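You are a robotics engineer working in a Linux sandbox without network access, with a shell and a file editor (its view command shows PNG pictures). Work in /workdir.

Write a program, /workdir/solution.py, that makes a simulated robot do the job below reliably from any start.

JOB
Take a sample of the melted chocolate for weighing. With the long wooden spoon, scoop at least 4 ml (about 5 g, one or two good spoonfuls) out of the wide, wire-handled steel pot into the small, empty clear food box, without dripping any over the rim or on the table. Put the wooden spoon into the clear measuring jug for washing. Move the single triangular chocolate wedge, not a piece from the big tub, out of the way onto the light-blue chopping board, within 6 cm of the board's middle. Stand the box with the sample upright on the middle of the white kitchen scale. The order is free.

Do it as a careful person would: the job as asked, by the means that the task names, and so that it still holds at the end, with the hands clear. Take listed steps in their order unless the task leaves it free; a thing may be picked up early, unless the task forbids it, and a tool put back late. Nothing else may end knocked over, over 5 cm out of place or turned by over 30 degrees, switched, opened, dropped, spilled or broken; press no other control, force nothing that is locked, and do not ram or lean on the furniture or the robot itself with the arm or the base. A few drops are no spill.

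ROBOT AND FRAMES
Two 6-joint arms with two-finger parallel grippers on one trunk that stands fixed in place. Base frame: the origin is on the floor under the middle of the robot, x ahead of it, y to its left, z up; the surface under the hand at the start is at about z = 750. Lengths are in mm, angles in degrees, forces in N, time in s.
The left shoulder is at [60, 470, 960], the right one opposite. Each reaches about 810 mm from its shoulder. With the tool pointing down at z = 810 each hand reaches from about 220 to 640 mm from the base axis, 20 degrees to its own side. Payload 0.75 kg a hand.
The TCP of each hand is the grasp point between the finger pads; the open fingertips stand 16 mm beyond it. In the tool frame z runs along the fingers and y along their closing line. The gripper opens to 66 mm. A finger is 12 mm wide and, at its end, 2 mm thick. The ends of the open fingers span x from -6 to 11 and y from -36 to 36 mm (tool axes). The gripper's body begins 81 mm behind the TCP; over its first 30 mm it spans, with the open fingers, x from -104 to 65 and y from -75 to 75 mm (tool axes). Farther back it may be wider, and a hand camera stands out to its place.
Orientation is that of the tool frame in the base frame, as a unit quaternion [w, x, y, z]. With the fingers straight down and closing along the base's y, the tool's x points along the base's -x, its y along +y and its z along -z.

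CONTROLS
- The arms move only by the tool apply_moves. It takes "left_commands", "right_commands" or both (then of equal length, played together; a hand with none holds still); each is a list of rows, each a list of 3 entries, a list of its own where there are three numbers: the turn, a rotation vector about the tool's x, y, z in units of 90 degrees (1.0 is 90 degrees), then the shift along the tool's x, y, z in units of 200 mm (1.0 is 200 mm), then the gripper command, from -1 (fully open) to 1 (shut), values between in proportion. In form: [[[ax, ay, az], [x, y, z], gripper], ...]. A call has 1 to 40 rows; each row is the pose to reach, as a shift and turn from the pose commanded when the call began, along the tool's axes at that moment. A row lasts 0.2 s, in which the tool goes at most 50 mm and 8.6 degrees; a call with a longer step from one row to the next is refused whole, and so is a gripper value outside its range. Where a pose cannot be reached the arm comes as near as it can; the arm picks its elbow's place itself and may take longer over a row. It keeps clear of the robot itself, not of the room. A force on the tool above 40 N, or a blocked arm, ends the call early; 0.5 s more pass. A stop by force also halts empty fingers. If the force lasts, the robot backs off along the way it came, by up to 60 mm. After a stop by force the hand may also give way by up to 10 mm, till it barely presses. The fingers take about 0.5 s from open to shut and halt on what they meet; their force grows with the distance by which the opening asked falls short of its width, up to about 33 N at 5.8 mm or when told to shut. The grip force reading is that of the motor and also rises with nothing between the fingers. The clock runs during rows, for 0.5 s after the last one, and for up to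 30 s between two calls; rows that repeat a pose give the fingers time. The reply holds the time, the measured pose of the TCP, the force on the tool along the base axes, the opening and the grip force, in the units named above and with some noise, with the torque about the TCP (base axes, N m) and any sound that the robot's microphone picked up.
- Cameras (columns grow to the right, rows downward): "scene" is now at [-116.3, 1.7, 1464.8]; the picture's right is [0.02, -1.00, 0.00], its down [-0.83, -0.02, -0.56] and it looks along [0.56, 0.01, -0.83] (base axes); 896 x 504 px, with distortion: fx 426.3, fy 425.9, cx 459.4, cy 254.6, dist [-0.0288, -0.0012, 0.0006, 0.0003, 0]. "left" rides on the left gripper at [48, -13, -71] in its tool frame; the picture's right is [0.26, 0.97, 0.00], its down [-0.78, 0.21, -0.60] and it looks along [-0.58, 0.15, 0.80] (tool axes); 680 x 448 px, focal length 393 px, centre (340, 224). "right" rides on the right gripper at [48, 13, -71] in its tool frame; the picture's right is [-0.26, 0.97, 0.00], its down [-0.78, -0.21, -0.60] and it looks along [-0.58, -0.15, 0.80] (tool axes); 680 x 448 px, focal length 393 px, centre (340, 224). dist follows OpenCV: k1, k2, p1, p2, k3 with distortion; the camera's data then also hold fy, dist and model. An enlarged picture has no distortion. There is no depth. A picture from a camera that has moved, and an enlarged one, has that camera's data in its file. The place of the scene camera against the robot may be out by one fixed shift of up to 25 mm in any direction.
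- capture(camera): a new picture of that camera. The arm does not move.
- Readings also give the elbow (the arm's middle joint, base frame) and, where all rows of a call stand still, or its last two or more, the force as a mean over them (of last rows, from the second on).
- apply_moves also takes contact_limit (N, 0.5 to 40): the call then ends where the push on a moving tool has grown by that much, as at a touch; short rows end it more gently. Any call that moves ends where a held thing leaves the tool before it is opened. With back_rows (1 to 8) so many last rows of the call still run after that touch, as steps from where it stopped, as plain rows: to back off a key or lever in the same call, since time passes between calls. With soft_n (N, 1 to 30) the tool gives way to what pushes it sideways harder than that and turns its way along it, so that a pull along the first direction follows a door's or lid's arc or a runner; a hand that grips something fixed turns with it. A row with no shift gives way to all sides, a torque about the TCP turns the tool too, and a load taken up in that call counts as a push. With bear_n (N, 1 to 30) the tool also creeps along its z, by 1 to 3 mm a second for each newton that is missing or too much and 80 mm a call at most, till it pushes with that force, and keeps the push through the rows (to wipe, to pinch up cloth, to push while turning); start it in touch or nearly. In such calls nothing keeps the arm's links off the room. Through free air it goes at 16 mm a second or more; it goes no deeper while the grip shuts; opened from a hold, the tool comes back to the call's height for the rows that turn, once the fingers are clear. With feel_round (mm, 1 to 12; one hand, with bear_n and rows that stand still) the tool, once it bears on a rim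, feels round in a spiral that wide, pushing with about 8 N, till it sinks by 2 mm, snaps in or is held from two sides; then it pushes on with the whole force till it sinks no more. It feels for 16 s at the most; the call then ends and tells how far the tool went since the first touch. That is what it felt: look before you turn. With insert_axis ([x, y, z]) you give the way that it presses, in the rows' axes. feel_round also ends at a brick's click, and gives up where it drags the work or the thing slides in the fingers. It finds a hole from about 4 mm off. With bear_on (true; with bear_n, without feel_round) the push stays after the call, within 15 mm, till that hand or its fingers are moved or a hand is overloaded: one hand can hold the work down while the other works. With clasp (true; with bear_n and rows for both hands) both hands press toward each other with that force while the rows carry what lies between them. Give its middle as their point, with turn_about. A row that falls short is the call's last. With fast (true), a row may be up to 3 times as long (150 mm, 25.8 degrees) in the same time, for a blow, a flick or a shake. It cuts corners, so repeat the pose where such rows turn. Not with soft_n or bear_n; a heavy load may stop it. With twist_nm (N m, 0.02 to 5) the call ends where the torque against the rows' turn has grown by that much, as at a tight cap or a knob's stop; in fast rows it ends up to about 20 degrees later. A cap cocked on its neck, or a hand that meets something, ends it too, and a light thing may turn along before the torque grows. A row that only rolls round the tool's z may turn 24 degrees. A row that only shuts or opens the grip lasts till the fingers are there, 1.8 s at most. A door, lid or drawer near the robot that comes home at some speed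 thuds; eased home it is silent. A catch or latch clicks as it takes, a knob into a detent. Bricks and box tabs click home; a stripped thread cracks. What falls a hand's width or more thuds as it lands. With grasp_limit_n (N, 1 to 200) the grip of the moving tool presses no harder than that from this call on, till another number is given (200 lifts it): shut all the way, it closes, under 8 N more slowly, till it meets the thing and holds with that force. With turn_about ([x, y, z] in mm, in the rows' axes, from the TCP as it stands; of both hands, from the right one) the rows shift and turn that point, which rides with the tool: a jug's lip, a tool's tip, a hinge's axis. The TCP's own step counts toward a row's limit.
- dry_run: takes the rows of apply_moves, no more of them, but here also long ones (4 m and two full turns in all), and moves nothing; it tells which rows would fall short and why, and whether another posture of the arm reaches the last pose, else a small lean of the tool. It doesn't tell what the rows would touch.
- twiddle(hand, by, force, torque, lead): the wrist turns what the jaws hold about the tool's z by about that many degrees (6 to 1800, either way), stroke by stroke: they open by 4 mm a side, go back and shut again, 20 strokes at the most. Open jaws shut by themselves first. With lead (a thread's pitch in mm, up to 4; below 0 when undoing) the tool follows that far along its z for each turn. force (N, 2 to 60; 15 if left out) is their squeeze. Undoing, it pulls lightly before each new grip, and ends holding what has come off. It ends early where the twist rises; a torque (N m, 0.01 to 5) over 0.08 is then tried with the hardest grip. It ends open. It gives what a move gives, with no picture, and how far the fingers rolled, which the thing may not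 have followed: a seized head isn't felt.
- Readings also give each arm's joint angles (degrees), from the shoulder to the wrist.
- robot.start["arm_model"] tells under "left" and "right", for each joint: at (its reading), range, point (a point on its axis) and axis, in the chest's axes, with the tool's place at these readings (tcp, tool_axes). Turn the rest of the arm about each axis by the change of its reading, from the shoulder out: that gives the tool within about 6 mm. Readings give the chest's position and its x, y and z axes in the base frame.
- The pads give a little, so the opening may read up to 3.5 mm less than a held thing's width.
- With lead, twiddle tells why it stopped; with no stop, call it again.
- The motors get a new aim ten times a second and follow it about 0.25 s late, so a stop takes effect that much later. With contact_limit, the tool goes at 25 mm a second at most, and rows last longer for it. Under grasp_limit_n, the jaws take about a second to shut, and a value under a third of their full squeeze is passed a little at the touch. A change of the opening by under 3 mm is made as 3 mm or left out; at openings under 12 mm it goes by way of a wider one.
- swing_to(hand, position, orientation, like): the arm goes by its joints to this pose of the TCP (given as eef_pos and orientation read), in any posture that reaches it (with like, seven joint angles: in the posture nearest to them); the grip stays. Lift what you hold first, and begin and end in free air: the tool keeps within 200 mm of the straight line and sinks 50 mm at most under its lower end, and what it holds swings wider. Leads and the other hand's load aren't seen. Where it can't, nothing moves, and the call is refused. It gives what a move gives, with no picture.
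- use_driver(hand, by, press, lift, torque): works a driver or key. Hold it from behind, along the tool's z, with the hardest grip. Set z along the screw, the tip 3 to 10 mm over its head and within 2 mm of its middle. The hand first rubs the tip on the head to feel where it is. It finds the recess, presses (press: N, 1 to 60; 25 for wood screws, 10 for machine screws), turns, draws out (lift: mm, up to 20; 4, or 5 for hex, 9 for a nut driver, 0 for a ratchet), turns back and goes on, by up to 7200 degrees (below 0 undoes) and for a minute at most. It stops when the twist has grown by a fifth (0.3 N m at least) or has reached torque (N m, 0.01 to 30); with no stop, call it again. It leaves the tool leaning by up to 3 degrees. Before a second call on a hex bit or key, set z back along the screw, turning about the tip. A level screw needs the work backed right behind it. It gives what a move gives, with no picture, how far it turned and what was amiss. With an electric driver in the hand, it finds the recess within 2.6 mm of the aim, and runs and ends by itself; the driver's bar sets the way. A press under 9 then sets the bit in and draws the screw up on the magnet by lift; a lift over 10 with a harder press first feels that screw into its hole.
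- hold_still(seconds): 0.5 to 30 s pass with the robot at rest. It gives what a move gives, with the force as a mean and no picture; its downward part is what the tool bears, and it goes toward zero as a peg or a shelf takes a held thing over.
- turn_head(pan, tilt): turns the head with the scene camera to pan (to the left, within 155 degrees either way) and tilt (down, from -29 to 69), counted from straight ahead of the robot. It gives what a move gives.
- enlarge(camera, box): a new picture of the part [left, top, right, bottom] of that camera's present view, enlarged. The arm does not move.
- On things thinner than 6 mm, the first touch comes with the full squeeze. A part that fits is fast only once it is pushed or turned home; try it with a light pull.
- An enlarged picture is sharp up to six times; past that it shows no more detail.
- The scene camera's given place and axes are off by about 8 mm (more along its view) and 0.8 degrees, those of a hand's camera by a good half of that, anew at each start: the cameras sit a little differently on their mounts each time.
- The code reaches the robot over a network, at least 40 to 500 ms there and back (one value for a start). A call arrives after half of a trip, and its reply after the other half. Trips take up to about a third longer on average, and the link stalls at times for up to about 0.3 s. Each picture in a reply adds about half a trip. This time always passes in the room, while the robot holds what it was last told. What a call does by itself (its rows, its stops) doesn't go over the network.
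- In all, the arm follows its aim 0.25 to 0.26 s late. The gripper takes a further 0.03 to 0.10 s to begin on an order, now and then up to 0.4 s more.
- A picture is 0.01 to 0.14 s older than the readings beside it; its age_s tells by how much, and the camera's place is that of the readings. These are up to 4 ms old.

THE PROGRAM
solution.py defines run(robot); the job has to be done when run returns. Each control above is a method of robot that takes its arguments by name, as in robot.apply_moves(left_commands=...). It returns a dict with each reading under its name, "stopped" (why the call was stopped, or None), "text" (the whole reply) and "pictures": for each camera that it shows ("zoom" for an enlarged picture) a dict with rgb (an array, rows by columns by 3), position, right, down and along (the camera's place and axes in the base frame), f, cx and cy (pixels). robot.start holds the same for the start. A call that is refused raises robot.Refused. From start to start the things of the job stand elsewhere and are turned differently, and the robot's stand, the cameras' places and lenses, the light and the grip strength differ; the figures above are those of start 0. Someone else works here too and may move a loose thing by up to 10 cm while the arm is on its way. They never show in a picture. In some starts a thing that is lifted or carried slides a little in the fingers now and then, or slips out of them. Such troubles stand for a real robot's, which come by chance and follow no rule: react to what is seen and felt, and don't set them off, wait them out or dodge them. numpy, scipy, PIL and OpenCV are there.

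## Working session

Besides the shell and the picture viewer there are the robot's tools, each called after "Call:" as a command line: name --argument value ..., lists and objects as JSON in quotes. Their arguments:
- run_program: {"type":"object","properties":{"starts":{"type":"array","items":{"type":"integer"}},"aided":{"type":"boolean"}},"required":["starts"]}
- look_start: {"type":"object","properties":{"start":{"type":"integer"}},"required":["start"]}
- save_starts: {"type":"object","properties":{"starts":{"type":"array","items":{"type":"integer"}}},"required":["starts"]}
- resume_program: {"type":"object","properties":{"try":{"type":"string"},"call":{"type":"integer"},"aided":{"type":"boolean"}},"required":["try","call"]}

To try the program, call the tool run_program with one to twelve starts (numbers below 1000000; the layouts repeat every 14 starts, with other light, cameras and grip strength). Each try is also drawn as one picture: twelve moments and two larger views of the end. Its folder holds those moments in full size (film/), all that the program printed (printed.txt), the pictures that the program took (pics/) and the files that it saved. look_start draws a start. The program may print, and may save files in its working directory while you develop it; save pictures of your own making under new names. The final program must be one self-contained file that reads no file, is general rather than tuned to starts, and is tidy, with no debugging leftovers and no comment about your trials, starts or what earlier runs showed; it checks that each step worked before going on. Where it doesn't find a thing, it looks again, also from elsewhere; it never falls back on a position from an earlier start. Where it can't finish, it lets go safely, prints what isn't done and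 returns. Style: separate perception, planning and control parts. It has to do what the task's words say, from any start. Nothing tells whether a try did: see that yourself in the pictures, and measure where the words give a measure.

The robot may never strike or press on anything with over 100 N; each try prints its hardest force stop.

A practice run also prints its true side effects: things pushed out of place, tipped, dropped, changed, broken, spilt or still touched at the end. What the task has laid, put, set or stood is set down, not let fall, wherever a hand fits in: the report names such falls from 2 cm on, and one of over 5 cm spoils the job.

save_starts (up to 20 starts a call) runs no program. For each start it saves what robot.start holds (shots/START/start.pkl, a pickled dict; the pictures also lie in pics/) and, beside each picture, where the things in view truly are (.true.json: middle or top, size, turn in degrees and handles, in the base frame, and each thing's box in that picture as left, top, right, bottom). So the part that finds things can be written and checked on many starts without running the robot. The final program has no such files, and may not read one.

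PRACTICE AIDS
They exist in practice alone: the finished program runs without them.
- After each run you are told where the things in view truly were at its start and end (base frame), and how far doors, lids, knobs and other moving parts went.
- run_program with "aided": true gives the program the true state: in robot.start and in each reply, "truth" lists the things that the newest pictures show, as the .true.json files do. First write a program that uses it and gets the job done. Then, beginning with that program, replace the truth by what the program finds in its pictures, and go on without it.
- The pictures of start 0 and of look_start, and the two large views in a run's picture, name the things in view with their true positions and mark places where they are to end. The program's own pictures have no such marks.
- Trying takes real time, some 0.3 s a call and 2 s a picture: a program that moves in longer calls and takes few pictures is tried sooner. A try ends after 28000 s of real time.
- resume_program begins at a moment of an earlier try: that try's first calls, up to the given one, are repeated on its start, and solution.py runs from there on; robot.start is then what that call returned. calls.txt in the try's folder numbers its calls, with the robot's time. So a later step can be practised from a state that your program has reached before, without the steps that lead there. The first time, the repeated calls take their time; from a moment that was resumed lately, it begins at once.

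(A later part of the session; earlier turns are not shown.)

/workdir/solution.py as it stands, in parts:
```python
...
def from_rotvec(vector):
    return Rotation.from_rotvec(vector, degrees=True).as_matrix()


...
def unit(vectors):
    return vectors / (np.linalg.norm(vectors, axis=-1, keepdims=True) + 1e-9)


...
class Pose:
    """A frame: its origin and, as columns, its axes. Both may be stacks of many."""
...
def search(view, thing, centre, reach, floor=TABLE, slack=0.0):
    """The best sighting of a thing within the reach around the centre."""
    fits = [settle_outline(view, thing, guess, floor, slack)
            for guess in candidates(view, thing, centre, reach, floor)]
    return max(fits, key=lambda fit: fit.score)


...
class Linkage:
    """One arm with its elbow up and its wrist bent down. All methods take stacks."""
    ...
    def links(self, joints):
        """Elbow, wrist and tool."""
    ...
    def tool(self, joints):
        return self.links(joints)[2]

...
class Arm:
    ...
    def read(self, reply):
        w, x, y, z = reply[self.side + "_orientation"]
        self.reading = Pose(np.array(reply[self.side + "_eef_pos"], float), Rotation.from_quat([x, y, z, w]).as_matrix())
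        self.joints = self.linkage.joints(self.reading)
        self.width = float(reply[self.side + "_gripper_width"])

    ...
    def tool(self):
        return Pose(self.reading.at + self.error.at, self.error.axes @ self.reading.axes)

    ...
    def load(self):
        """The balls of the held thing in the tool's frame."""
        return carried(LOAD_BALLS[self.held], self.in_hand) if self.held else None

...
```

View /tmp/m.png

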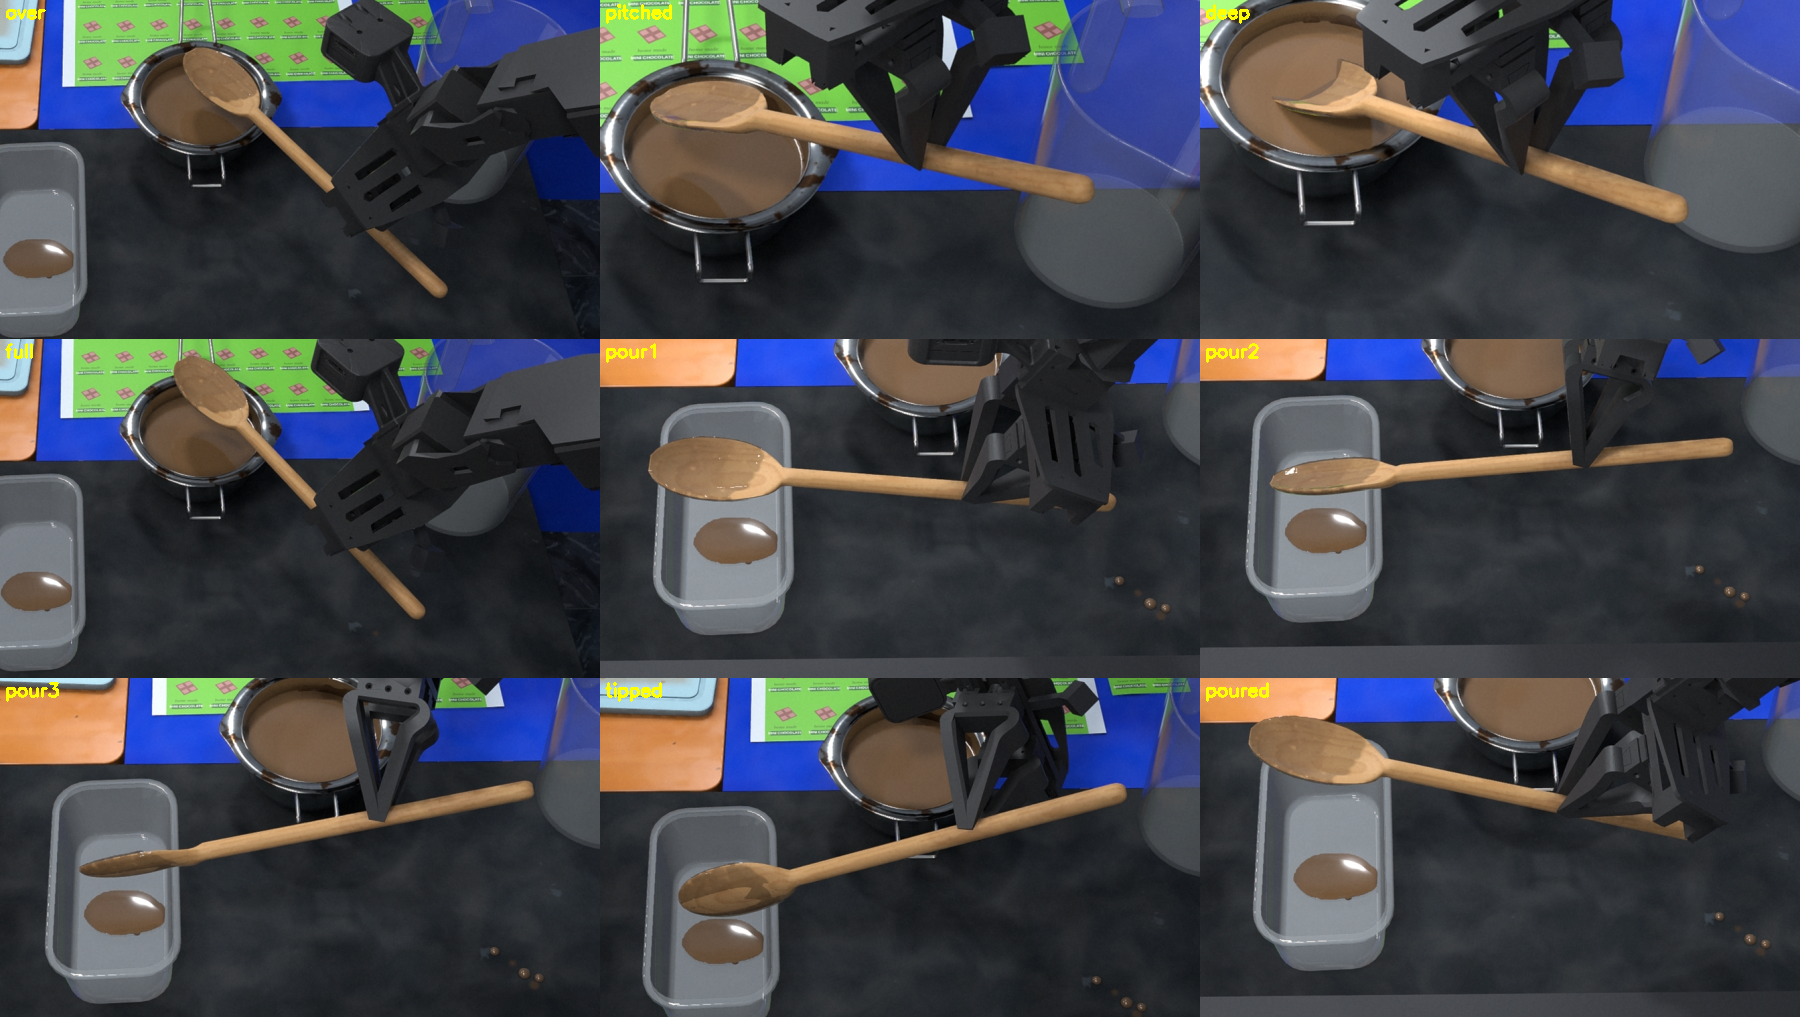

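```bash
cd /workdir; cat > dev/t6.py <<'E'
exec(open('/workdir/solution.py').read().split('# ==== dev')[0])
import pickle,re,sys; np.set_printoptions(precision=1,suppress=True,linewidth=200)
d=sys.argv[1]; Rr=[r for r in pickle.load(open(d+'/rec.pkl','rb')) if r['tag']!='align']
for n in('wooden spoon','food box','melting pot'): print(Rr[5]['truth'][n])
L=Linkage('right'); ls=[l for l in open(d+'/printed.txt') if 'tip err' in l]
Q=np.array([re.search(r' q \[(.*?)\]',l).group(1).split() for l in ls],float)[:19]; Rr=Rr[:19]
C=np.array([r['truth']['wooden spoon']['centre'] for r in Rr]); A=np.array([unit(np.array(r['truth']['wooden spoon']['centre'])-r['truth']['wooden spoon']['handles'][0]-2*r['expected'][1][:,2]) for r in Rr])
def res(x,mode):
    T=L.tool(Q+x[:6]*(mode>0)); 
    if mode==2:
        fore=L.links(Q)[1]; g=T.axes[:,:,2]; lever=np.cross(g,[0,0,-1]); T=Pose(T.at+np.einsum('nij,nj->ni',from_rotvec(lever*x[11]),g*200)-g*200,from_rotvec(lever*x[11])@T.axes)
    c=T.at+T.axes@x[6:9]; a=T.axes@unit(np.array([-1,x[9],x[10]]))
    return np.r_[(c+100*a-C-100*A).ravel(),(c-50*a-C+50*A).ravel(),x[:6]/3,x[11]/10]
for m in(0,1,2):
    s=least_squares(res,np.zeros(12),args=(m,)); r=s.fun[:57].reshape(-1,3); print(m,s.x,'rms bowl',np.sqrt((r**2).mean(0)),'max',np.abs(r).max(0))
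E
python3 dev/t6.py runs/016_start16; grep -n "" runs/016_start16/calls.txt | sed -n '30,40p;70,73p'
```

```text
{'name': 'wooden spoon', 'centre': [272.0, -19.0, 862.0], 'size': [299.0, 48.0, 16.0], 'yaw': 81.0, 'tilt': 27, 'foot_top_z': [829.0, 895.0], 'handles': [[261.0, -77.0, 867.0]]}
{'name': 'food box', 'centre': [306.0, 94.0, 780.0], 'size': [162.0, 90.0, 61.0], 'yaw': 2.0, 'tilt': 0, 'foot_top_z': [750.0, 811.0]}
{'name': 'melting pot', 'centre': [479.0, -50.0, 784.0], 'size': [131.0, 268.0, 69.0], 'yaw': 90.0, 'tilt': 0, 'foot_top_z': [750.0, 819.0]}
0 [  0.    0.    0.    0.    0.    0.  -44.8  -7.1  26.6  -0.1   0.4   0. ] rms bowl [ 6.7  6.4 11.8] max [13.2 14.6 25.2]
1 [ -1.6  -0.   -0.7   2.3   2.7   0.  -47.3  -3.4  31.8  -0.1   0.4   0. ] rms bowl [1.  1.  2.3] max [2.  1.9 7.1]
2 [ -1.6   0.   -0.7   2.3   2.6   0.  -47.3  -3.5  31.4  -0.1   0.4  -0.2] rms bowl [1.  1.  2.3] max [2.  2.  6.9]
30:30 53.5 s apply_moves
31:31 55.3 s apply_moves
32:32 58.6 s apply_moves
33:33 59.6 s swing_to
34:34 63.0 s apply_moves
35:35 64.7 s apply_moves
36:36 65.0 s enlarge
37:37 65.3 s capture
38:38 65.7 s capture
39:39 69.0 s apply_moves
40:40 69.2 s enlarge
70:70 127.3 s enlarge
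71:71 127.7 s capture
72:72 128.0 s capture
73:73 131.1 s apply_moves
```

```bash
cd /workdir; ls; ls src dev runs; wc -l src/*; cat build.sh; cat src/a_base.py
```

```text
__pycache__
build.sh
dev
pics
runs
shots
solution.py
src
start0
dev:
cal.pkl
cal0.py
hook.py
lib0.py
lib1.py
mont.py
nowedge.py
ps.py
t1.py
t2.py
t3.py
t4.py
t5.py
t6.py
viz.py

runs:
002_start0
003_start0
004_start0
005_start0
006_start0
007_start0
007_start1
008_start0
009_start0
010_start0
011_start0
011_start2
011_start3
011_start9
012_start14
012_start15
012_start16
012_start17
012_start18
012_start19
012_start20
012_start21
012_start22
012_start23
012_start24
012_start25
013_start14
014_start14
014_start16
015_start16
016_start16

src:
a_base.py
b_see.py
c_plan.py
d_control.py
e_job.py
  107 src/a_base.py
  329 src/b_see.py
  287 src/c_plan.py
  208 src/d_control.py
  302 src/e_job.py
 1233 total
#!/bin/bash
cd /workdir; cat src/a_base.py src/b_see.py src/c_plan.py src/d_control.py src/e_job.py > solution.py
for h in "$@"; do cat dev/$h.py >> solution.py; done
python3 -m py_compile solution.py
"""Takes a sample of melted chocolate for weighing.

Parts: geometry, perception, planning, control, the job. Lengths are in mm, angles in degrees.
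"""
from dataclasses import dataclass, replace

import cv2
import numpy as np
from scipy.optimize import least_squares
from scipy.spatial.transform import Rotation

# ----------------------------------------------------------------------------------------------
# Geometry
# ----------------------------------------------------------------------------------------------

TABLE = 750.0
UP = np.array([0.0, 0.0, 1.0])
FINGERS_DOWN = np.diag([-1.0, 1.0, -1.0])


class Trouble(Exception):
    """A step did not work."""


def turn(axis, angle):
    """Rotation matrices about the axis 0, 1 or 2, for one angle or an array of them."""
    angle = np.radians(np.asarray(angle, float))
    i, j = (axis + 1) % 3, (axis + 2) % 3
    out = np.zeros(angle.shape + (3, 3))
    out[..., axis, axis] = 1
    out[..., i, i] = out[..., j, j] = np.cos(angle)
    out[..., j, i] = np.sin(angle)
    out[..., i, j] = -np.sin(angle)
    return out


def attitude(yaw, pitch=0.0, roll=0.0):
    """Axes turned by yaw about z, then nose down by pitch, then by roll about the nose."""
    return turn(2, yaw) @ turn(1, pitch) @ turn(0, roll)


def from_rotvec(vector):
    return Rotation.from_rotvec(vector, degrees=True).as_matrix()


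def to_rotvec(axes):
    return Rotation.from_matrix(axes).as_rotvec(degrees=True)


def wrap(angle):
    return (angle + 180.0) % 360.0 - 180.0


def heading(vector):
    return float(np.degrees(np.arctan2(vector[1], vector[0])))


def unit(vectors):
    return vectors / (np.linalg.norm(vectors, axis=-1, keepdims=True) + 1e-9)


@dataclass(frozen=True, eq=False)
class Pose:
    """A frame: its origin and, as columns, its axes. Both may be stacks of many."""
    at: np.ndarray
    axes: np.ndarray

    def __matmul__(self, inner):
        return Pose(self.at + (self.axes @ inner.at[..., None])[..., 0], self.axes @ inner.axes)

    def inverse(self):
        back = np.swapaxes(self.axes, -1, -2)
        return Pose(-(back @ self.at[..., None])[..., 0], back)

    def place(self, points):
        """Points of this frame (N by 3) in the outer frame."""
        return np.asarray(points, float) @ np.swapaxes(self.axes, -1, -2) + self.at[..., None, :]

    def point(self, x, y, z):
        return self.at + self.axes @ np.array([x, y, z], float)

    def moved(self, shift):
        return Pose(self.at + shift, self.axes)

    def toward(self, other, part):
        spin = from_rotvec(part * to_rotvec(self.axes.T @ other.axes))
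        return Pose(self.at + part * (other.at - self.at), self.axes @ spin)

    def gap(self, other):
        """Distance and angle to the other pose."""
        return (float(np.linalg.norm(other.at - self.at)),
                float(np.linalg.norm(to_rotvec(self.axes.T @ other.axes))))

    @property
    def yaw(self):
        return heading(self.axes[:, 0])

    @property
    def pitch(self):
        return float(-np.degrees(np.arcsin(self.axes[2, 0])))


def standing(x, y, yaw, z=TABLE):
    """The pose of a thing that stands level."""
    return Pose(np.stack(np.broadcast_arrays(x, y, z), -1).astype(float), turn(2, yaw))
```

```bash
cd /workdir; cat src/b_see.py
```

```text
# ----------------------------------------------------------------------------------------------
# Perception: the things' outlines are fitted to the edges in the pictures
# ----------------------------------------------------------------------------------------------

def strokes(corners, z, closed=True, step=4.0):
    """Short pieces (N, 2, 3) along a polygon at the height z."""
    corners = np.asarray(corners, float)
    if closed:
        corners = np.vstack([corners, corners[:1]])
    run = np.r_[0, np.cumsum(np.linalg.norm(np.diff(corners, axis=0), axis=1))]
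    marks = np.linspace(0, run[-1], max(2, int(run[-1] / step) + 1))
    line = np.stack([np.interp(marks, run, corners[:, 0]), np.interp(marks, run, corners[:, 1]),
                     np.full(len(marks), float(z))], 1)
    return np.stack([line[:-1], line[1:]], 1)


def arc(radius, first=0.0, last=360.0, centre=(0.0, 0.0)):
    angles = np.radians(np.linspace(first, last, 2 + int(abs(last - first) / 6)))
    return np.stack([np.cos(angles), np.sin(angles)], 1) * radius + centre


def rounded(length, width, radius, centre=(0.0, 0.0)):
    inner = np.array([length, width]) / 2 - radius
    signs = ((1, 1), (-1, 1), (-1, -1), (1, -1))
    return np.vstack([arc(radius, 90 * k, 90 * k + 90, inner * sign + centre) for k, sign in enumerate(signs)])


def mirrored(corners, z, step=4.0):
    """An open line and its mirror image across the x axis."""
    corners = np.asarray(corners, float)
    return np.vstack([strokes(corners, z, False, step), strokes(corners * [1, -1], z, False, step)])


@dataclass(frozen=True, eq=False)
class Shape:
    """A thing in its own frame, whose origin lies on what the thing stands on.

    edges are what a camera sees of it. solids are the upright rounded blocks that enclose it:
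    middle x, length, width, corner radius, height. period is the turn after which it looks the same.
    """
    name: str
    period: float
    least_score: float
    solids: tuple
    edges: np.ndarray

    @property
    def radius(self):
        return float(np.linalg.norm(self.edges[..., :2], axis=-1).max())


SCALE_TOP, BOARD_TOP, WEDGE_TOP, BOX_RIM, POT_RIM, JUG_RIM = 18.0, 8.0, 23.0, 60.0, 57.0, 144.0
WEDGE_CORNERS = np.array([[33.0, 12.7], [-27.0, 16.7], [-6.0, -29.4]])
SPOON_TIP, SPOON_AXIS, SPOON_LIP = 149.5, 6.0, 13.0
SPOON_BOWL, SPOON_BOWL_HALF = 107.0, np.array([42.5, 23.5])

SCALE = Shape("kitchen scale", 360, 0.8, ((0, 220, 170, 19, 21),), np.vstack([
    strokes(rounded(221, 170, 19), SCALE_TOP - 1),
    strokes(rounded(25, 61, 1, (-85.5, 0.5)), SCALE_TOP),
    strokes(arc(9.5, centre=(-86, -54.5)), SCALE_TOP + 2)]))
BOARD = Shape("chopping board", 360, 0.75, ((0, 146, 260, 14, 8),), np.vstack([
    strokes(rounded(146, 236, 14, (1, 12)), BOARD_TOP),
    strokes(rounded(126, 191, 12, (2, -1)), BOARD_TOP),
    strokes(rounded(60, 14, 6.9, (2, 110.5)), BOARD_TOP)]))
BOX = Shape("food box", 180, 0.62, ((0, 162, 90, 25, 61),), np.vstack([
    strokes(rounded(162, 90, 25), BOX_RIM),
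    strokes(rounded(153, 81, 21), BOX_RIM),
    strokes(rounded(143, 72, 20), 1)]))
POT = Shape("melting pot", 360, 0.55,
            ((0, 140, 140, 70, 58), (118, 110, 38, 12, 69), (-80, 34, 34, 3, 60)), np.vstack([
    mirrored(np.vstack([arc(65.5, 0, 72), [[0, 71]], arc(65.5, 108, 180)]), POT_RIM),
    strokes(arc(53.5), POT_RIM - 3),
    mirrored([[68, 18.5], [130, 14], [160, 13.5], [168, 7], [169, 0]], 63),
    mirrored([[68, 15], [130, 10.5], [158, 10]], 63),
    mirrored([[-68, 16], [-92, 16]], POT_RIM)]))
JUG = Shape("measuring jug", 360, 0.55,
            ((0, 122, 122, 61, 145), (70, 64, 28, 8, 145), (-55, 34, 30, 14, 145)), np.vstack([
    mirrored(np.vstack([arc(59.5, 0, 140), [[-69, 7], [-71, 0]]]), JUG_RIM),
    mirrored([[55, 11], [82, 11]], JUG_RIM - 5),
    strokes(arc(49.5), 2)]))
SPOON = Shape("wooden spoon", 360, 0.9, ((0, 299, 14, 7, 13), (107, 85, 48, 24, 16)), np.vstack([
    strokes(arc(SPOON_BOWL_HALF, -160, 160, (SPOON_BOWL, 0)), SPOON_LIP, False),
    mirrored([[60, 5.8], [-146, 6.5], [-SPOON_TIP, 0]], SPOON_AXIS)]))
WEDGE = Shape("chocolate wedge", 360, 0.9, ((0, 66, 66, 33, 23),), strokes(WEDGE_CORNERS, WEDGE_TOP, step=2))


def edge_field(rgb, noise=2.5):
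    """Each pixel's edge as (cos, sin) of twice its direction, scaled by its local contrast."""
    smooth = cv2.GaussianBlur(rgb, (0, 0), 1.0)
    gx = cv2.Sobel(smooth, cv2.CV_32F, 1, 0, scale=1 / 8)
    gy = cv2.Sobel(smooth, cv2.CV_32F, 0, 1, scale=1 / 8)
    xx, yy, xy = (gx * gx).sum(2), (gy * gy).sum(2), (gx * gy).sum(2)
    around = cv2.GaussianBlur(xx + yy, (0, 0), 2.5)
    return np.dstack([yy - xx, -2 * xy]) / (0.5 * (xx + yy + around) + noise ** 2)[..., None]


def doubled(vectors):
    x, y = vectors[..., 0], vectors[..., 1]
    return np.stack([x * x - y * y, 2 * x * y], -1) / (x * x + y * y + 1e-9)[..., None]


def sample(image, pixels):
    flat = pixels.reshape(-1, pixels.shape[-2], 2).astype(np.float32)
    return cv2.remap(image, flat, None, cv2.INTER_LINEAR).reshape(pixels.shape[:-1] + image.shape[2:])


class View:
    """A picture and its camera, whose frame has x to the picture's right and z along the view."""

    def __init__(self, picture, shift=0.0):
        self.rgb = np.ascontiguousarray(np.asarray(picture["rgb"], np.float32)[..., :3])
        self.camera = Pose(np.array(picture["position"], float) + shift,
                           np.array([picture["right"], picture["down"], picture["along"]], float).T)
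        self.focal = np.array([picture["f"], picture.get("fy", picture["f"])], float)
        self.centre = np.array([picture["cx"], picture["cy"]], float)
        self.radial = np.array(picture.get("dist", (0.0, 0.0))[:2], float)
        self.clear = np.ones(self.rgb.shape[:2], np.float32)
        self.fields = {}

    def project(self, points):
        local = (points - self.camera.at) @ self.camera.axes
        flat = local[..., :2] / np.maximum(local[..., 2:], 1.0)
        if self.radial.any():
            square = np.minimum((flat ** 2).sum(-1, keepdims=True), 3.0)
            flat = flat * (1 + self.radial[0] * square + self.radial[1] * square ** 2)
        return self.centre + self.focal * flat

    def pixel_size(self, point):
        return float(np.linalg.norm(point - self.camera.at) / self.focal[0])

    def hide(self, balls, margin):
        """Marks what lies behind the balls (x, y, z, radius) as not to be seen."""
        for ball in balls:
            if (ball[:3] - self.camera.at) @ self.camera.axes[:, 2] > ball[3] + margin:
                u, v = np.clip(self.project(ball[:3]), -9999, 9999).astype(int)
                cv2.circle(self.clear, (int(u), int(v)), int((ball[3] + margin) / self.pixel_size(ball[:3])), 0, -1)
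        self.fields = {}

    def shows(self, pieces):
        return sample(self.clear, self.project(pieces.mean(-2))) > 0.5

    def field(self, blur):
        """The edge field, blurred by about that many pixels."""
        level = 0 if blur < 0.7 else 1 + int(np.round(2 * np.log2(max(blur, 1.0))))
        if level not in self.fields:
            if level == 0:
                self.fields[0] = edge_field(self.rgb) * self.clear[..., None]
            else:
                sigma = 2 ** ((level - 1) / 2)
                self.fields[level] = cv2.GaussianBlur(self.field(0), (0, 0), sigma) * np.hypot(1, sigma / 1.6)
        return self.fields[level]

    def support(self, pieces, blur=0.0):
        """How well the picture's edges follow each of the pieces (..., N, 2, 3)."""
        ends = self.project(pieces.reshape(-1, 3)).reshape(pieces.shape[:-1] + (2,))
        first, last = ends[..., 0, :], ends[..., 1, :]
        return (sample(self.field(blur), (first + last) / 2) * doubled(last - first)).sum(-1)

    def from_above(self, centre, reach, z, step):
        """The plane at the height z around the centre, and where it is seen. Columns go with x, rows with y."""
        x, y = np.meshgrid(*(c + np.arange(-r, r + step / 2, step) for c, r in zip(centre, reach)))
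        pixels = self.project(np.dstack([x, y, np.full(x.shape, z)])).astype(np.float32)
        plan = cv2.remap(self.rgb, pixels, None, cv2.INTER_LINEAR, borderMode=cv2.BORDER_REPLICATE)
        return plan, sample(self.clear, pixels)


def placed(edges, pose):
    points = pose.place(edges.reshape(-1, 3))
    return points.reshape(points.shape[:-2] + edges.shape)


def climb(merit, first, spread, rounds=10, count=120):
    """Cross-entropy search; merit(candidates, narrowing) rates a batch of parameter vectors."""
    rng = np.random.default_rng(0)
    mean, cover = np.array(first, float), np.diag(np.square(spread, dtype=float))
    for k in range(rounds):
        draws = rng.multivariate_normal(np.zeros(len(mean)), cover, count // 2, method="cholesky")
        batch = mean + np.vstack([draws, -draws])
        best = batch[np.argsort(merit(batch, 0.72 ** k))[-count // 6:]]
        cover = 0.7 * np.cov(best.T) + 0.3 * cover
        mean = best.mean(0)
    return mean


def best_fit(merit, spread, draws=3000, starts=4):
    """The best parameters around zero, from the likeliest of many draws. Returns them and their merit."""
    spread = np.asarray(spread, float)

    def weighed(batch, narrowing):
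        return merit(batch, narrowing) - 0.006 * np.square(batch / spread).sum(1)

    batch = np.random.default_rng(0).normal(size=(draws, len(spread))) * spread
    rating = np.concatenate([weighed(part, 1.5) for part in np.array_split(batch, 1 + draws // 500)])
    fits = np.array([climb(weighed, first, 0.4 * spread, 12, 100) for first in batch[np.argsort(rating)[-starts:]]])
    best = fits[np.argmax(weighed(fits, 0.0))]
    return best, float(merit(best[None], 0.0)[0])


def candidates(view, thing, centre, reach, floor, count=6, cell=3.0):
    """The likeliest places (x, y, yaw) of a thing's middle within the reach around the centre."""
    half = int(thing.radius / cell) + 2
    cells = np.ceil(np.asarray(reach) / cell).astype(int) + half
    middles, runs = thing.edges.mean(1), thing.edges[:, 1] - thing.edges[:, 0]
    levels = np.round(middles[:, 2] / 6)
    layers = []
    for level in np.unique(levels):
        own = levels == level
        plan, seen = view.from_above(centre, cells * cell, floor + middles[own, 2].mean(), cell / 3)
        field = edge_field(plan) * seen[..., None]
        layers.append((own, cv2.split(cv2.GaussianBlur(field, (0, 0), 2.0)[::3, ::3].astype(np.float32))))
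    best = best_yaw = None
    for yaw in np.arange(0, thing.period, min(8.0, np.degrees(1.5 * cell / thing.radius))):
        spin = turn(2, yaw).T
        spots = np.round((middles @ spin)[:, :2] / cell).astype(int) + half
        weights = doubled(runs @ spin)
        total = 0
        for own, channels in layers:
            for k, channel in enumerate(channels):
                kernel = np.zeros((2 * half + 1,) * 2, np.float32)
                np.add.at(kernel, (spots[own, 1], spots[own, 0]), weights[own, k])
                total = total + cv2.matchTemplate(channel, kernel, cv2.TM_CCORR)
        if best is None:
            best, best_yaw = total, np.zeros(total.shape)
        best_yaw[total > best] = yaw
        best = np.maximum(best, total)
    rows, columns = np.nonzero(best == cv2.dilate(best, np.ones((7, 7), np.uint8)))
    order = np.argsort(-best[rows, columns])[:count]
    corner = np.asarray(centre[:2]) - (cells - half) * cell
    return [(corner[0] + cell * c, corner[1] + cell * r, best_yaw[r, c])
            for r, c in zip(rows[order], columns[order])]


@dataclass(frozen=True, eq=False)
class Sighting:
    """A pose, how well the picture bears it out, and how much of the thing is in sight there."""
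    pose: Pose
    score: float
    seen: float


def sighting_at(view, thing, pose, least_seen=0.5):
    pieces = placed(thing.edges, pose)
    seen = float(view.shows(pieces).mean())
    return Sighting(pose, float(view.support(pieces).mean() / max(seen, least_seen)), seen)


def settle_outline(view, thing, guess, floor, slack=0.0):
    """Fits a thing near the guess (x, y, yaw). With slack, it may lie that much nearer or farther."""
    start = np.array([guess[0], guess[1], floor])
    blur = 2.0 / view.pixel_size(start)
    nearer = (view.camera.at - start) / (view.camera.at[2] - floor)

    def poses(batch):
        return standing(batch[..., 0], batch[..., 1], batch[..., 2], floor).moved(slack * batch[..., 3:] * nearer)

    def merit(batch, narrowing):
        return view.support(placed(thing.edges, poses(batch)), blur * narrowing).mean(-1)

    best = climb(merit, (*guess, 0.0), [3, 3, np.degrees(3 / thing.radius), 1], 11 if slack else 7, 60)
    return sighting_at(view, thing, poses(best))


def search(view, thing, centre, reach, floor=TABLE, slack=0.0):
    """The best sighting of a thing within the reach around the centre."""
    fits = [settle_outline(view, thing, guess, floor, slack)
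            for guess in candidates(view, thing, centre, reach, floor)]
    return max(fits, key=lambda fit: fit.score)


def track(view, thing, pose, reach, within):
    """The pose of a thing that was at the given one: the same unless it is seen elsewhere, None if it is gone."""
    old = sighting_at(view, thing, pose, 0.05)
    if old.seen > 0.6 and old.score > 1.25 * thing.least_score:
        return pose
    new = search(view, thing, pose.at[:2], (reach, reach), pose.at[2])
    if new.score >= thing.least_score and new.score > old.score + 0.15 and (old.seen > 0.2 or new.seen > 0.8):
        turned = abs(wrap((new.pose.yaw - pose.yaw) * 360 / thing.period)) * thing.period / 360
        return new.pose if new.pose.gap(pose)[0] > within or turned > 10 + within else pose
    return None if old.seen > 0.3 and old.score < 0.55 * thing.least_score else pose


def hand_error(view, tcp, pieces, shift, shift_spread, blur):
    """Where a hand truly is, from known edges in its camera's picture.

    Returns a shift of the TCP with a turn about it, and a score. shift is the shift to be expected.
    """
    pieces = pieces[view.shows(pieces - shift)]
    if len(pieces) < 20:
        return Pose(shift, np.eye(3)), 0.0
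    pieces = pieces[::1 + len(pieces) // 260]

    def merit(batch, narrowing):
        truly = Pose(tcp + shift + batch[:, :3], from_rotvec(batch[:, 3:]))
        return view.support(placed(pieces, truly.inverse()) + tcp, blur * max(narrowing, 0.16)).mean(-1)

    best, score = best_fit(merit, [*shift_spread, 3, 3, 3])
    return Pose(shift + best[:3], from_rotvec(best[3:])), score


def spoon_outline(poses, eye):
    """The edges of the spoon in any poses, seen from the eye."""
    bowl = placed(strokes(arc(SPOON_BOWL_HALF, -160, 160, (SPOON_BOWL, 0)), SPOON_LIP - 2, False, 5), poses)
    axis = strokes([[58, 0], [-144, 0]], SPOON_AXIS, False, 6)
    middle = placed(axis, poses)
    along = poses.axes[..., None, None, :, 0]
    across = unit(np.cross(along, middle[..., :1, :1, :] - eye))
    girth = np.interp(axis[..., :1], [-144, 58], [6.5, 5.8]) * across
    return np.concatenate([bowl, middle + girth, middle - girth], -3)


def held_spoon(views, expected, grip, spread):
    """The pose of the spoon near the expected one, turning about the grip, and a score for each view."""
    masks = [view.shows(spoon_outline(expected, view.camera.at)) for view in views]

    def poses(batch):
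        spin = expected.axes @ from_rotvec(batch[:, 3:]) @ expected.axes.T
        return Pose(grip + batch[:, :3] + spin @ (expected.at - grip), spin @ expected.axes)

    def scores(batch, narrowing):
        spoons = poses(batch)
        return [view.support(spoon_outline(spoons, view.camera.at)[:, mask],
                             4.0 * max(narrowing, 0.12) / view.pixel_size(expected.at)).sum(-1) / max(mask.sum(), 30)
                if mask.any() else np.zeros(len(batch)) for view, mask in zip(views, masks)]

    best, _ = best_fit(lambda batch, narrowing: np.mean(scores(batch, narrowing), 0), spread)
    found = poses(best[None])
    return Pose(found.at[0], found.axes[0]), [float(score[0]) for score in scores(best[None], 0.0)]
```

```bash
cd /workdir; cat src/c_plan.py
```

```text
# ----------------------------------------------------------------------------------------------
# Planning: the arm's linkage, room around it, and the ways of the hand and the spoon
# ----------------------------------------------------------------------------------------------

UPPER_ARM, FOREARM, HAND, FINGERTIP, FULLY_OPEN = np.array([60.0, 0.0, 300.0]), 300.0, 199.7, 16.0, 66.0
WRIST_TO_TOOL = np.array([[0.0, 0.0, 1.0], [0.0, 1.0, 0.0], [-1.0, 0.0, 0.0]])
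JOINTS_LOW = np.array([-175.0, -104.0, 2.0, -175.0, 8.0, -175.0])
JOINTS_HIGH = np.array([175.0, 70.0, 178.0, 175.0, 126.0, 175.0])
STAND_FRONT, STAND_TOP = 188.0, 835.0

HAND_BALLS = np.array(
    [(x, y, -96, 17) for x in (-21, 0, 21) for y in (-59, -30, 0, 30, 59)]
    + [(x, y, -96, 17) for x in (-55, -87) for y in (-12, 12)]
    + [(-80, 0, -128, 28), (48, 0, -88, 24), (0, 0, -135, 45), (0, 0, -190, 40)], float)
SPOON_BALLS = np.array(
    [(x, 0, SPOON_AXIS, 7) for x in range(-143, 70, 14)]
    + [(x, y, 8, 8) for x in (88, 107, 126) for y in (-13, 13)] + [(141, 0, 8, 8)], float)
LOAD_BALLS = {SPOON: SPOON_BALLS,
              WEDGE: np.array([(x, y, 8, 8) for x, y in WEDGE_CORNERS], float),
              BOX: np.array([(x, y, 8, 8) for x in (-68, -23, 23, 68) for y in (-33, 33)], float)}


def stack(poses):
    return Pose(np.array([pose.at for pose in poses]), np.array([pose.axes for pose in poses]))


def through(poses, step, swing=4.0):
    """Poses along straight lines through the given ones, without the first."""
    out = []
    for first, last in zip(poses, poses[1:]):
        distance, angle = first.gap(last)
        count = int(np.ceil(max(distance / step, angle / swing, 1)))
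        out += [first.toward(last, k / count) for k in range(1, count + 1)]
    return out


def carried(balls, pose):
    centres = pose.place(balls[:, :3])
    return np.concatenate([centres, np.broadcast_to(balls[:, 3:], centres.shape[:-1] + (1,))], -1)


class Linkage:
    """One arm with its elbow up and its wrist bent down. All methods take stacks."""

    def __init__(self, side):
        self.sign = 1.0 if side == "right" else -1.0
        self.shoulder = np.array([60.0, -470.0 * self.sign, 960.0])
        self.span = np.linalg.norm(UPPER_ARM) + FOREARM

    def bearing(self, point):
        return heading(point - self.shoulder)

    def links(self, joints):
        """Elbow, wrist and tool."""
        swing, lift, bend, twist, tilt, roll = np.moveaxis(joints, -1, 0)
        elbow = self.shoulder + attitude(self.sign * swing, lift) @ UPPER_ARM
        forearm = attitude(self.sign * swing, lift + bend - 90, self.sign * twist)
        wrist = elbow + FOREARM * forearm[..., 0]
        axes = forearm @ turn(1, tilt) @ turn(0, self.sign * roll) @ WRIST_TO_TOOL
        return elbow, wrist, Pose(wrist + HAND * axes[..., 2], axes)

    def tool(self, joints):
        return self.links(joints)[2]

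    def joints(self, tool):
        x, y, z = np.moveaxis(tool.at - HAND * tool.axes[..., 2] - self.shoulder, -1, 0)
        swing, out, upper = np.degrees(np.arctan2(y, x)), np.hypot(x, y), np.linalg.norm(UPPER_ARM)
        far = np.hypot(out, z)
        rise = np.arctan2(z, out) + np.arccos(np.clip((upper ** 2 + far ** 2 - FOREARM ** 2) / (2 * upper * far), -1, 1))
        lift = np.degrees(np.arctan2(UPPER_ARM[2], UPPER_ARM[0]) - rise)
        dip = np.degrees(np.arctan2(upper * np.sin(rise) - z, out - upper * np.cos(rise)))
        hand = np.swapaxes(attitude(swing, dip), -1, -2) @ tool.axes @ WRIST_TO_TOOL.T
        twist = np.degrees(np.arctan2(hand[..., 1, 0], -hand[..., 2, 0]))
        tilt = np.degrees(np.arccos(np.clip(hand[..., 0, 0], -1, 1)))
        roll = np.degrees(np.arctan2(hand[..., 0, 1], hand[..., 0, 2]))
        return np.stack([self.sign * swing, lift, dip + 90 - lift, self.sign * twist, tilt, self.sign * roll], -1)

    def leeway(self, tools):
        """The least margin along a path, to the joints' ends in degrees or to full stretch in half mm."""
        joints = self.joints(tools)
        if len(joints) > 1 and np.abs(np.diff(joints, axis=0)).max() > 100:
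            return -50.0
        stretch = self.span - np.linalg.norm(tools.at - HAND * tools.axes[..., 2] - self.shoulder, axis=-1).max()
        return float(min((joints - JOINTS_LOW).min(), (JOINTS_HIGH - joints).min(), stretch / 2))

    def balls(self, joints):
        """Balls (x, y, z, radius) that enclose the arm and the hand without its fingers."""
        elbow, wrist, tool = self.links(joints)
        parts = np.linspace(0, 1, 9)[:, None]
        arm = np.concatenate([self.shoulder + parts * (elbow - self.shoulder)[..., None, :],
                              elbow[..., None, :] + parts * (wrist - elbow)[..., None, :]], -2)[..., 3:, :]
        arm = np.concatenate([arm, np.full(arm.shape[:-1] + (1,), 40.0)], -1)
        return np.concatenate([arm, carried(HAND_BALLS, tool)], -2)


def finger_balls(width):
    return np.array([(0, side * (width / 2 + out), z, radius) for side in (-1, 1)
                     for out, z, radius in ((2, 9, 7), (4, -6, 9), (7, -24, 12), (11, -45, 16), (13, -68, 18))], float)


def clearance(balls, things):
    """The least gap between the balls and the things (a pose for each shape) or the robot's stand."""
    balls = balls.reshape(-1, 4)

    def gap(beside, above):
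        outside = np.hypot(np.maximum(beside, 0), np.maximum(above, 0))
        return (outside + np.minimum(np.maximum(beside, above), 0) - balls[:, 3]).min()

    gaps = [gap(balls[:, 0] - STAND_FRONT, balls[:, 2] - STAND_TOP)]
    for thing, pose in things.items():
        local = pose.inverse().place(balls[:, :3])
        for middle, length, width, radius, height in thing.solids:
            over = np.abs(local[:, :2] - [middle, 0]) - [length / 2 - radius, width / 2 - radius]
            beside = np.linalg.norm(np.maximum(over, 0), axis=1) + np.minimum(over.max(1), 0) - radius
            gaps.append(gap(beside, local[:, 2] - height))
    return float(min(gaps))


def without(things, *left_out):
    return {thing: pose for thing, pose in things.items() if thing not in left_out}


def strain(linkage, tools, things, width, load=None):
    """How near a path of the tool comes to the arm's limits and to things: 0 is at ease, inf won't do.

    load is the balls of what is held, in the tool's frame.
    """
    tools = stack(tools)
    leeway = linkage.leeway(tools)
    if leeway < 2:
        return np.inf
    body = linkage.balls(linkage.joints(tools))
    small = finger_balls(width) if load is None else np.vstack([finger_balls(width), load])
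    room = min(clearance(body, things), clearance(carried(small, tools), things) + 8,
               (body[..., 2] - body[..., 3]).min() - TABLE)
    return np.inf if room < 2 else (max(0.0, 16 - leeway) ** 2 + max(0.0, 26 - room) ** 2) / 10


def easiest(options, cost, what):
    """The option of least cost."""
    options = list(options)
    costs = [cost(option) for option in options]
    if not np.isfinite(min(costs, default=np.inf)):
        raise Trouble(f"no free way to {what}")
    return options[int(np.argmin(costs))]


def joint_way(linkage, first, last):
    """Tool poses from one pose to another with all joints turning evenly."""
    ends = linkage.joints(stack([first, last]))
    tools = linkage.tool(np.linspace(ends[0], ends[1], 25))
    poses = [Pose(at, axes) for at, axes in zip(tools.at, tools.axes)]
    lengths = np.array([a.gap(b) for a, b in zip(poses, poses[1:])]).max(0) * 24
    tools = linkage.tool(np.linspace(ends[0], ends[1], 2 + int(max(lengths[0] / 28, lengths[1] / 5))))
    return [Pose(at, axes) for at, axes in zip(tools.at[1:], tools.axes[1:])]


def free_way(linkage, first, last, things, width, load=None):
    """A way through free air: up as far as is needed, across, and down."""
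    def way(height):
        over = [pose.moved(UP * max(0.0, height - pose.at[2])) for pose in (first, last)]
        return (through([first, over[0]], 20), joint_way(linkage, *over), through([over[1], last], 20))

    def cost(height):
        rising, across, sinking = way(height)
        if min(linkage.leeway(stack(rising)), linkage.leeway(stack(sinking))) < 0:
            return np.inf
        return strain(linkage, across, things, width, load) + (height - lowest) / 20

    lowest = min(first.at[2], last.at[2])
    return sum(way(easiest(lowest + np.arange(0, 200, 20.0), cost, "move the hand")), [])


def pinch(point, yaw, lean=0.0, side_lean=0.0):
    """The tool with its fingertips at the point, closing across the yaw and leaning along it."""
    axes = attitude(yaw, 0.0, side_lean) @ turn(1, -lean) @ FINGERS_DOWN
    return Pose(np.asarray(point, float) - FINGERTIP * axes[:, 2], axes)


@dataclass(frozen=True, eq=False)
class Grasp:
    """A way to hold a thing: the tool in the thing's frame, and how much less it is liked than the best."""
    tool: Pose
    opening: float
    widths: tuple
    grounded: bool
    dislike: float


def wedge_grasps():
    apex = heading(WEDGE_CORNERS[0])
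    return [Grasp(pinch(attitude(apex) @ [3, 0, 1], apex + flip, lean), FULLY_OPEN, (18, 58), True, abs(lean - 8) / 10)
            for flip in (0, 180) for lean in (0, 8, 16, 24)]


def box_grasps():
    walls = [((0, side * 42), 0, 0) for side in (-1, 1)] + [((side * 78, 0), 90, 6) for side in (-1, 1)]
    return [Grasp(pinch((*spot, BOX_RIM - 30), yaw + flip, lean), 40, (0.4, 12), False, dislike + lean / 10)
            for spot, yaw, dislike in walls for flip in (0, 180) for lean in (0, 12)]


def spoon_grasp(back, lean, side_lean, dislike, flip=0):
    """A grip on the spoon's handle, that far back from its tip."""
    point = (SPOON_TIP - back, SPOON_AXIS * np.tan(np.radians(side_lean)) * (-1 if flip else 1), 0)
    return Grasp(pinch(point, flip, lean, side_lean), 44, (7, 15), True, dislike + side_lean ** 2 / 25)


def scooping_grasps():
    return [spoon_grasp(back, lean, side, abs(back - 192) / 8 + abs(lean - 12) / 5)
            for back in (176, 192, 208) for lean in (4, 12, 20) for side in (-10, 0, 10)]


def shifting_grasps():
    return [spoon_grasp(back, lean, side, abs(back - 130) / 50 + abs(lean) / 10 + flip / 60, flip)
            for back in (100, 130, 240, 260, 280) for lean in (-15, 0, 15) for side in (-10, 0, 10) for flip in (0, 180)]


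def grasp_strain(linkage, grasp, pose, things):
    tool = pose @ grasp.tool
    return grasp.dislike + strain(linkage, [tool.moved(UP * height) for height in (0, 25, 50, 90)], things, grasp.opening)


def spoon_shift(linkage, spoon, things):
    """For a spoon that lies hemmed in: a grip to shift it by, and a place near by with room to take it."""
    def place_cost(place):
        way = stack(through([spoon, place], 15.0, 6.0))
        if clearance(carried(SPOON_BALLS, way), things) < min(4.0, clearance(carried(SPOON_BALLS, spoon), things)):
            return np.inf
        return grasp_strain(linkage, usual, place, things) + spoon.gap(place)[0] / 15 + spoon.gap(place)[1] / 8

    def cost(option):
        grasp, place = option
        return costs[place] + sum(grasp_strain(linkage, grasp, pose, things) for pose in (spoon, place))

    usual = min(scooping_grasps(), key=lambda grasp: grasp.dislike)
    places = [spoon @ standing(ahead, aside, yaw, 0.0)
              for ahead in (-30, 0, 30) for aside in range(-90, 91, 15) for yaw in (-24, -12, 0, 12, 24)]
    costs = {place: place_cost(place) for place in places}
    grasps = sorted(shifting_grasps(), key=lambda grasp: grasp_strain(linkage, grasp, spoon, things))[:10]
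    return easiest([(grasp, place) for grasp in grasps for place in sorted(places, key=costs.get)[:8]], cost, "free the spoon")


def spoon_by(spot, point, yaw, pitch=0.0, roll=0.0):
    """The spoon with the spot of its axis (x in its frame) at the point."""
    axes = attitude(yaw, pitch, roll)
    return Pose(np.asarray(point, float) - axes @ [spot, 0.0, SPOON_AXIS], axes)


def tip_way(vessel, yaw, stations):
    """Spoon poses at a vessel from stations: the tip's lead over the middle, its height, the pitch."""
    return [spoon_by(SPOON_TIP, vessel.at + attitude(yaw) @ [lead, 0, height], yaw, pitch)
            for lead, height, pitch in stations]


CARRY_PITCH = -4.0
OVER_POT = (42, 92, CARRY_PITCH)
DIP = ((32, 72, 32), (32, 42, 32), (34, 16, 32))
SCOOP = ((38, 23, 28), (41, 35, 21), (42, 47, 14), (42, 60, 6), (42, 72, 0), OVER_POT)
POUR = ((CARRY_PITCH, 0), (6, 30), (15, 62), (22, 95))
INTO_JUG = ((40, JUG_RIM + 40, CARRY_PITCH), (25, JUG_RIM + 25, 30), (5, JUG_RIM + 14, 66),
            (10, JUG_RIM - 55, 66), (24, 14, 66))


def pour_way(box, yaw, side):
    """Spoon poses from level over the box to tipped to one side."""
    return [spoon_by(SPOON_BOWL + 12, box.point(0, 0, BOX_RIM + 36), yaw, pitch, side * roll) for pitch, roll in POUR]


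def level_way(first, last, step=14.0):
    """Spoon poses that bring its bowl straight from one place to another, keeping it level."""
    def by_bowl(pose):
        return Pose(pose.point(SPOON_BOWL, 0, SPOON_AXIS), pose.axes)

    offset = Pose(-np.array([SPOON_BOWL, 0, SPOON_AXIS]), np.eye(3))
    return [pose @ offset for pose in through([by_bowl(first), by_bowl(last)], step, 3.0)]


def camera_aimed(side, place, target, roll):
    """The tool pose that puts a hand's camera at the place, looking at the target."""
    sign = 1 if side == "right" else -1
    mount = np.array([[-0.26 * sign, 0.97, 0], [-0.78, -0.21 * sign, -0.6], [-0.58, -0.15 * sign, 0.8]]).T
    mount = Pose(np.array([48.0, 13.0 * sign, -71.0]), Rotation.from_matrix(mount).as_matrix())
    along = unit(target - place)
    right = unit(np.cross(along, UP))
    return Pose(place, np.stack([right, np.cross(along, right), along], 1) @ turn(2, roll)) @ mount.inverse()
```

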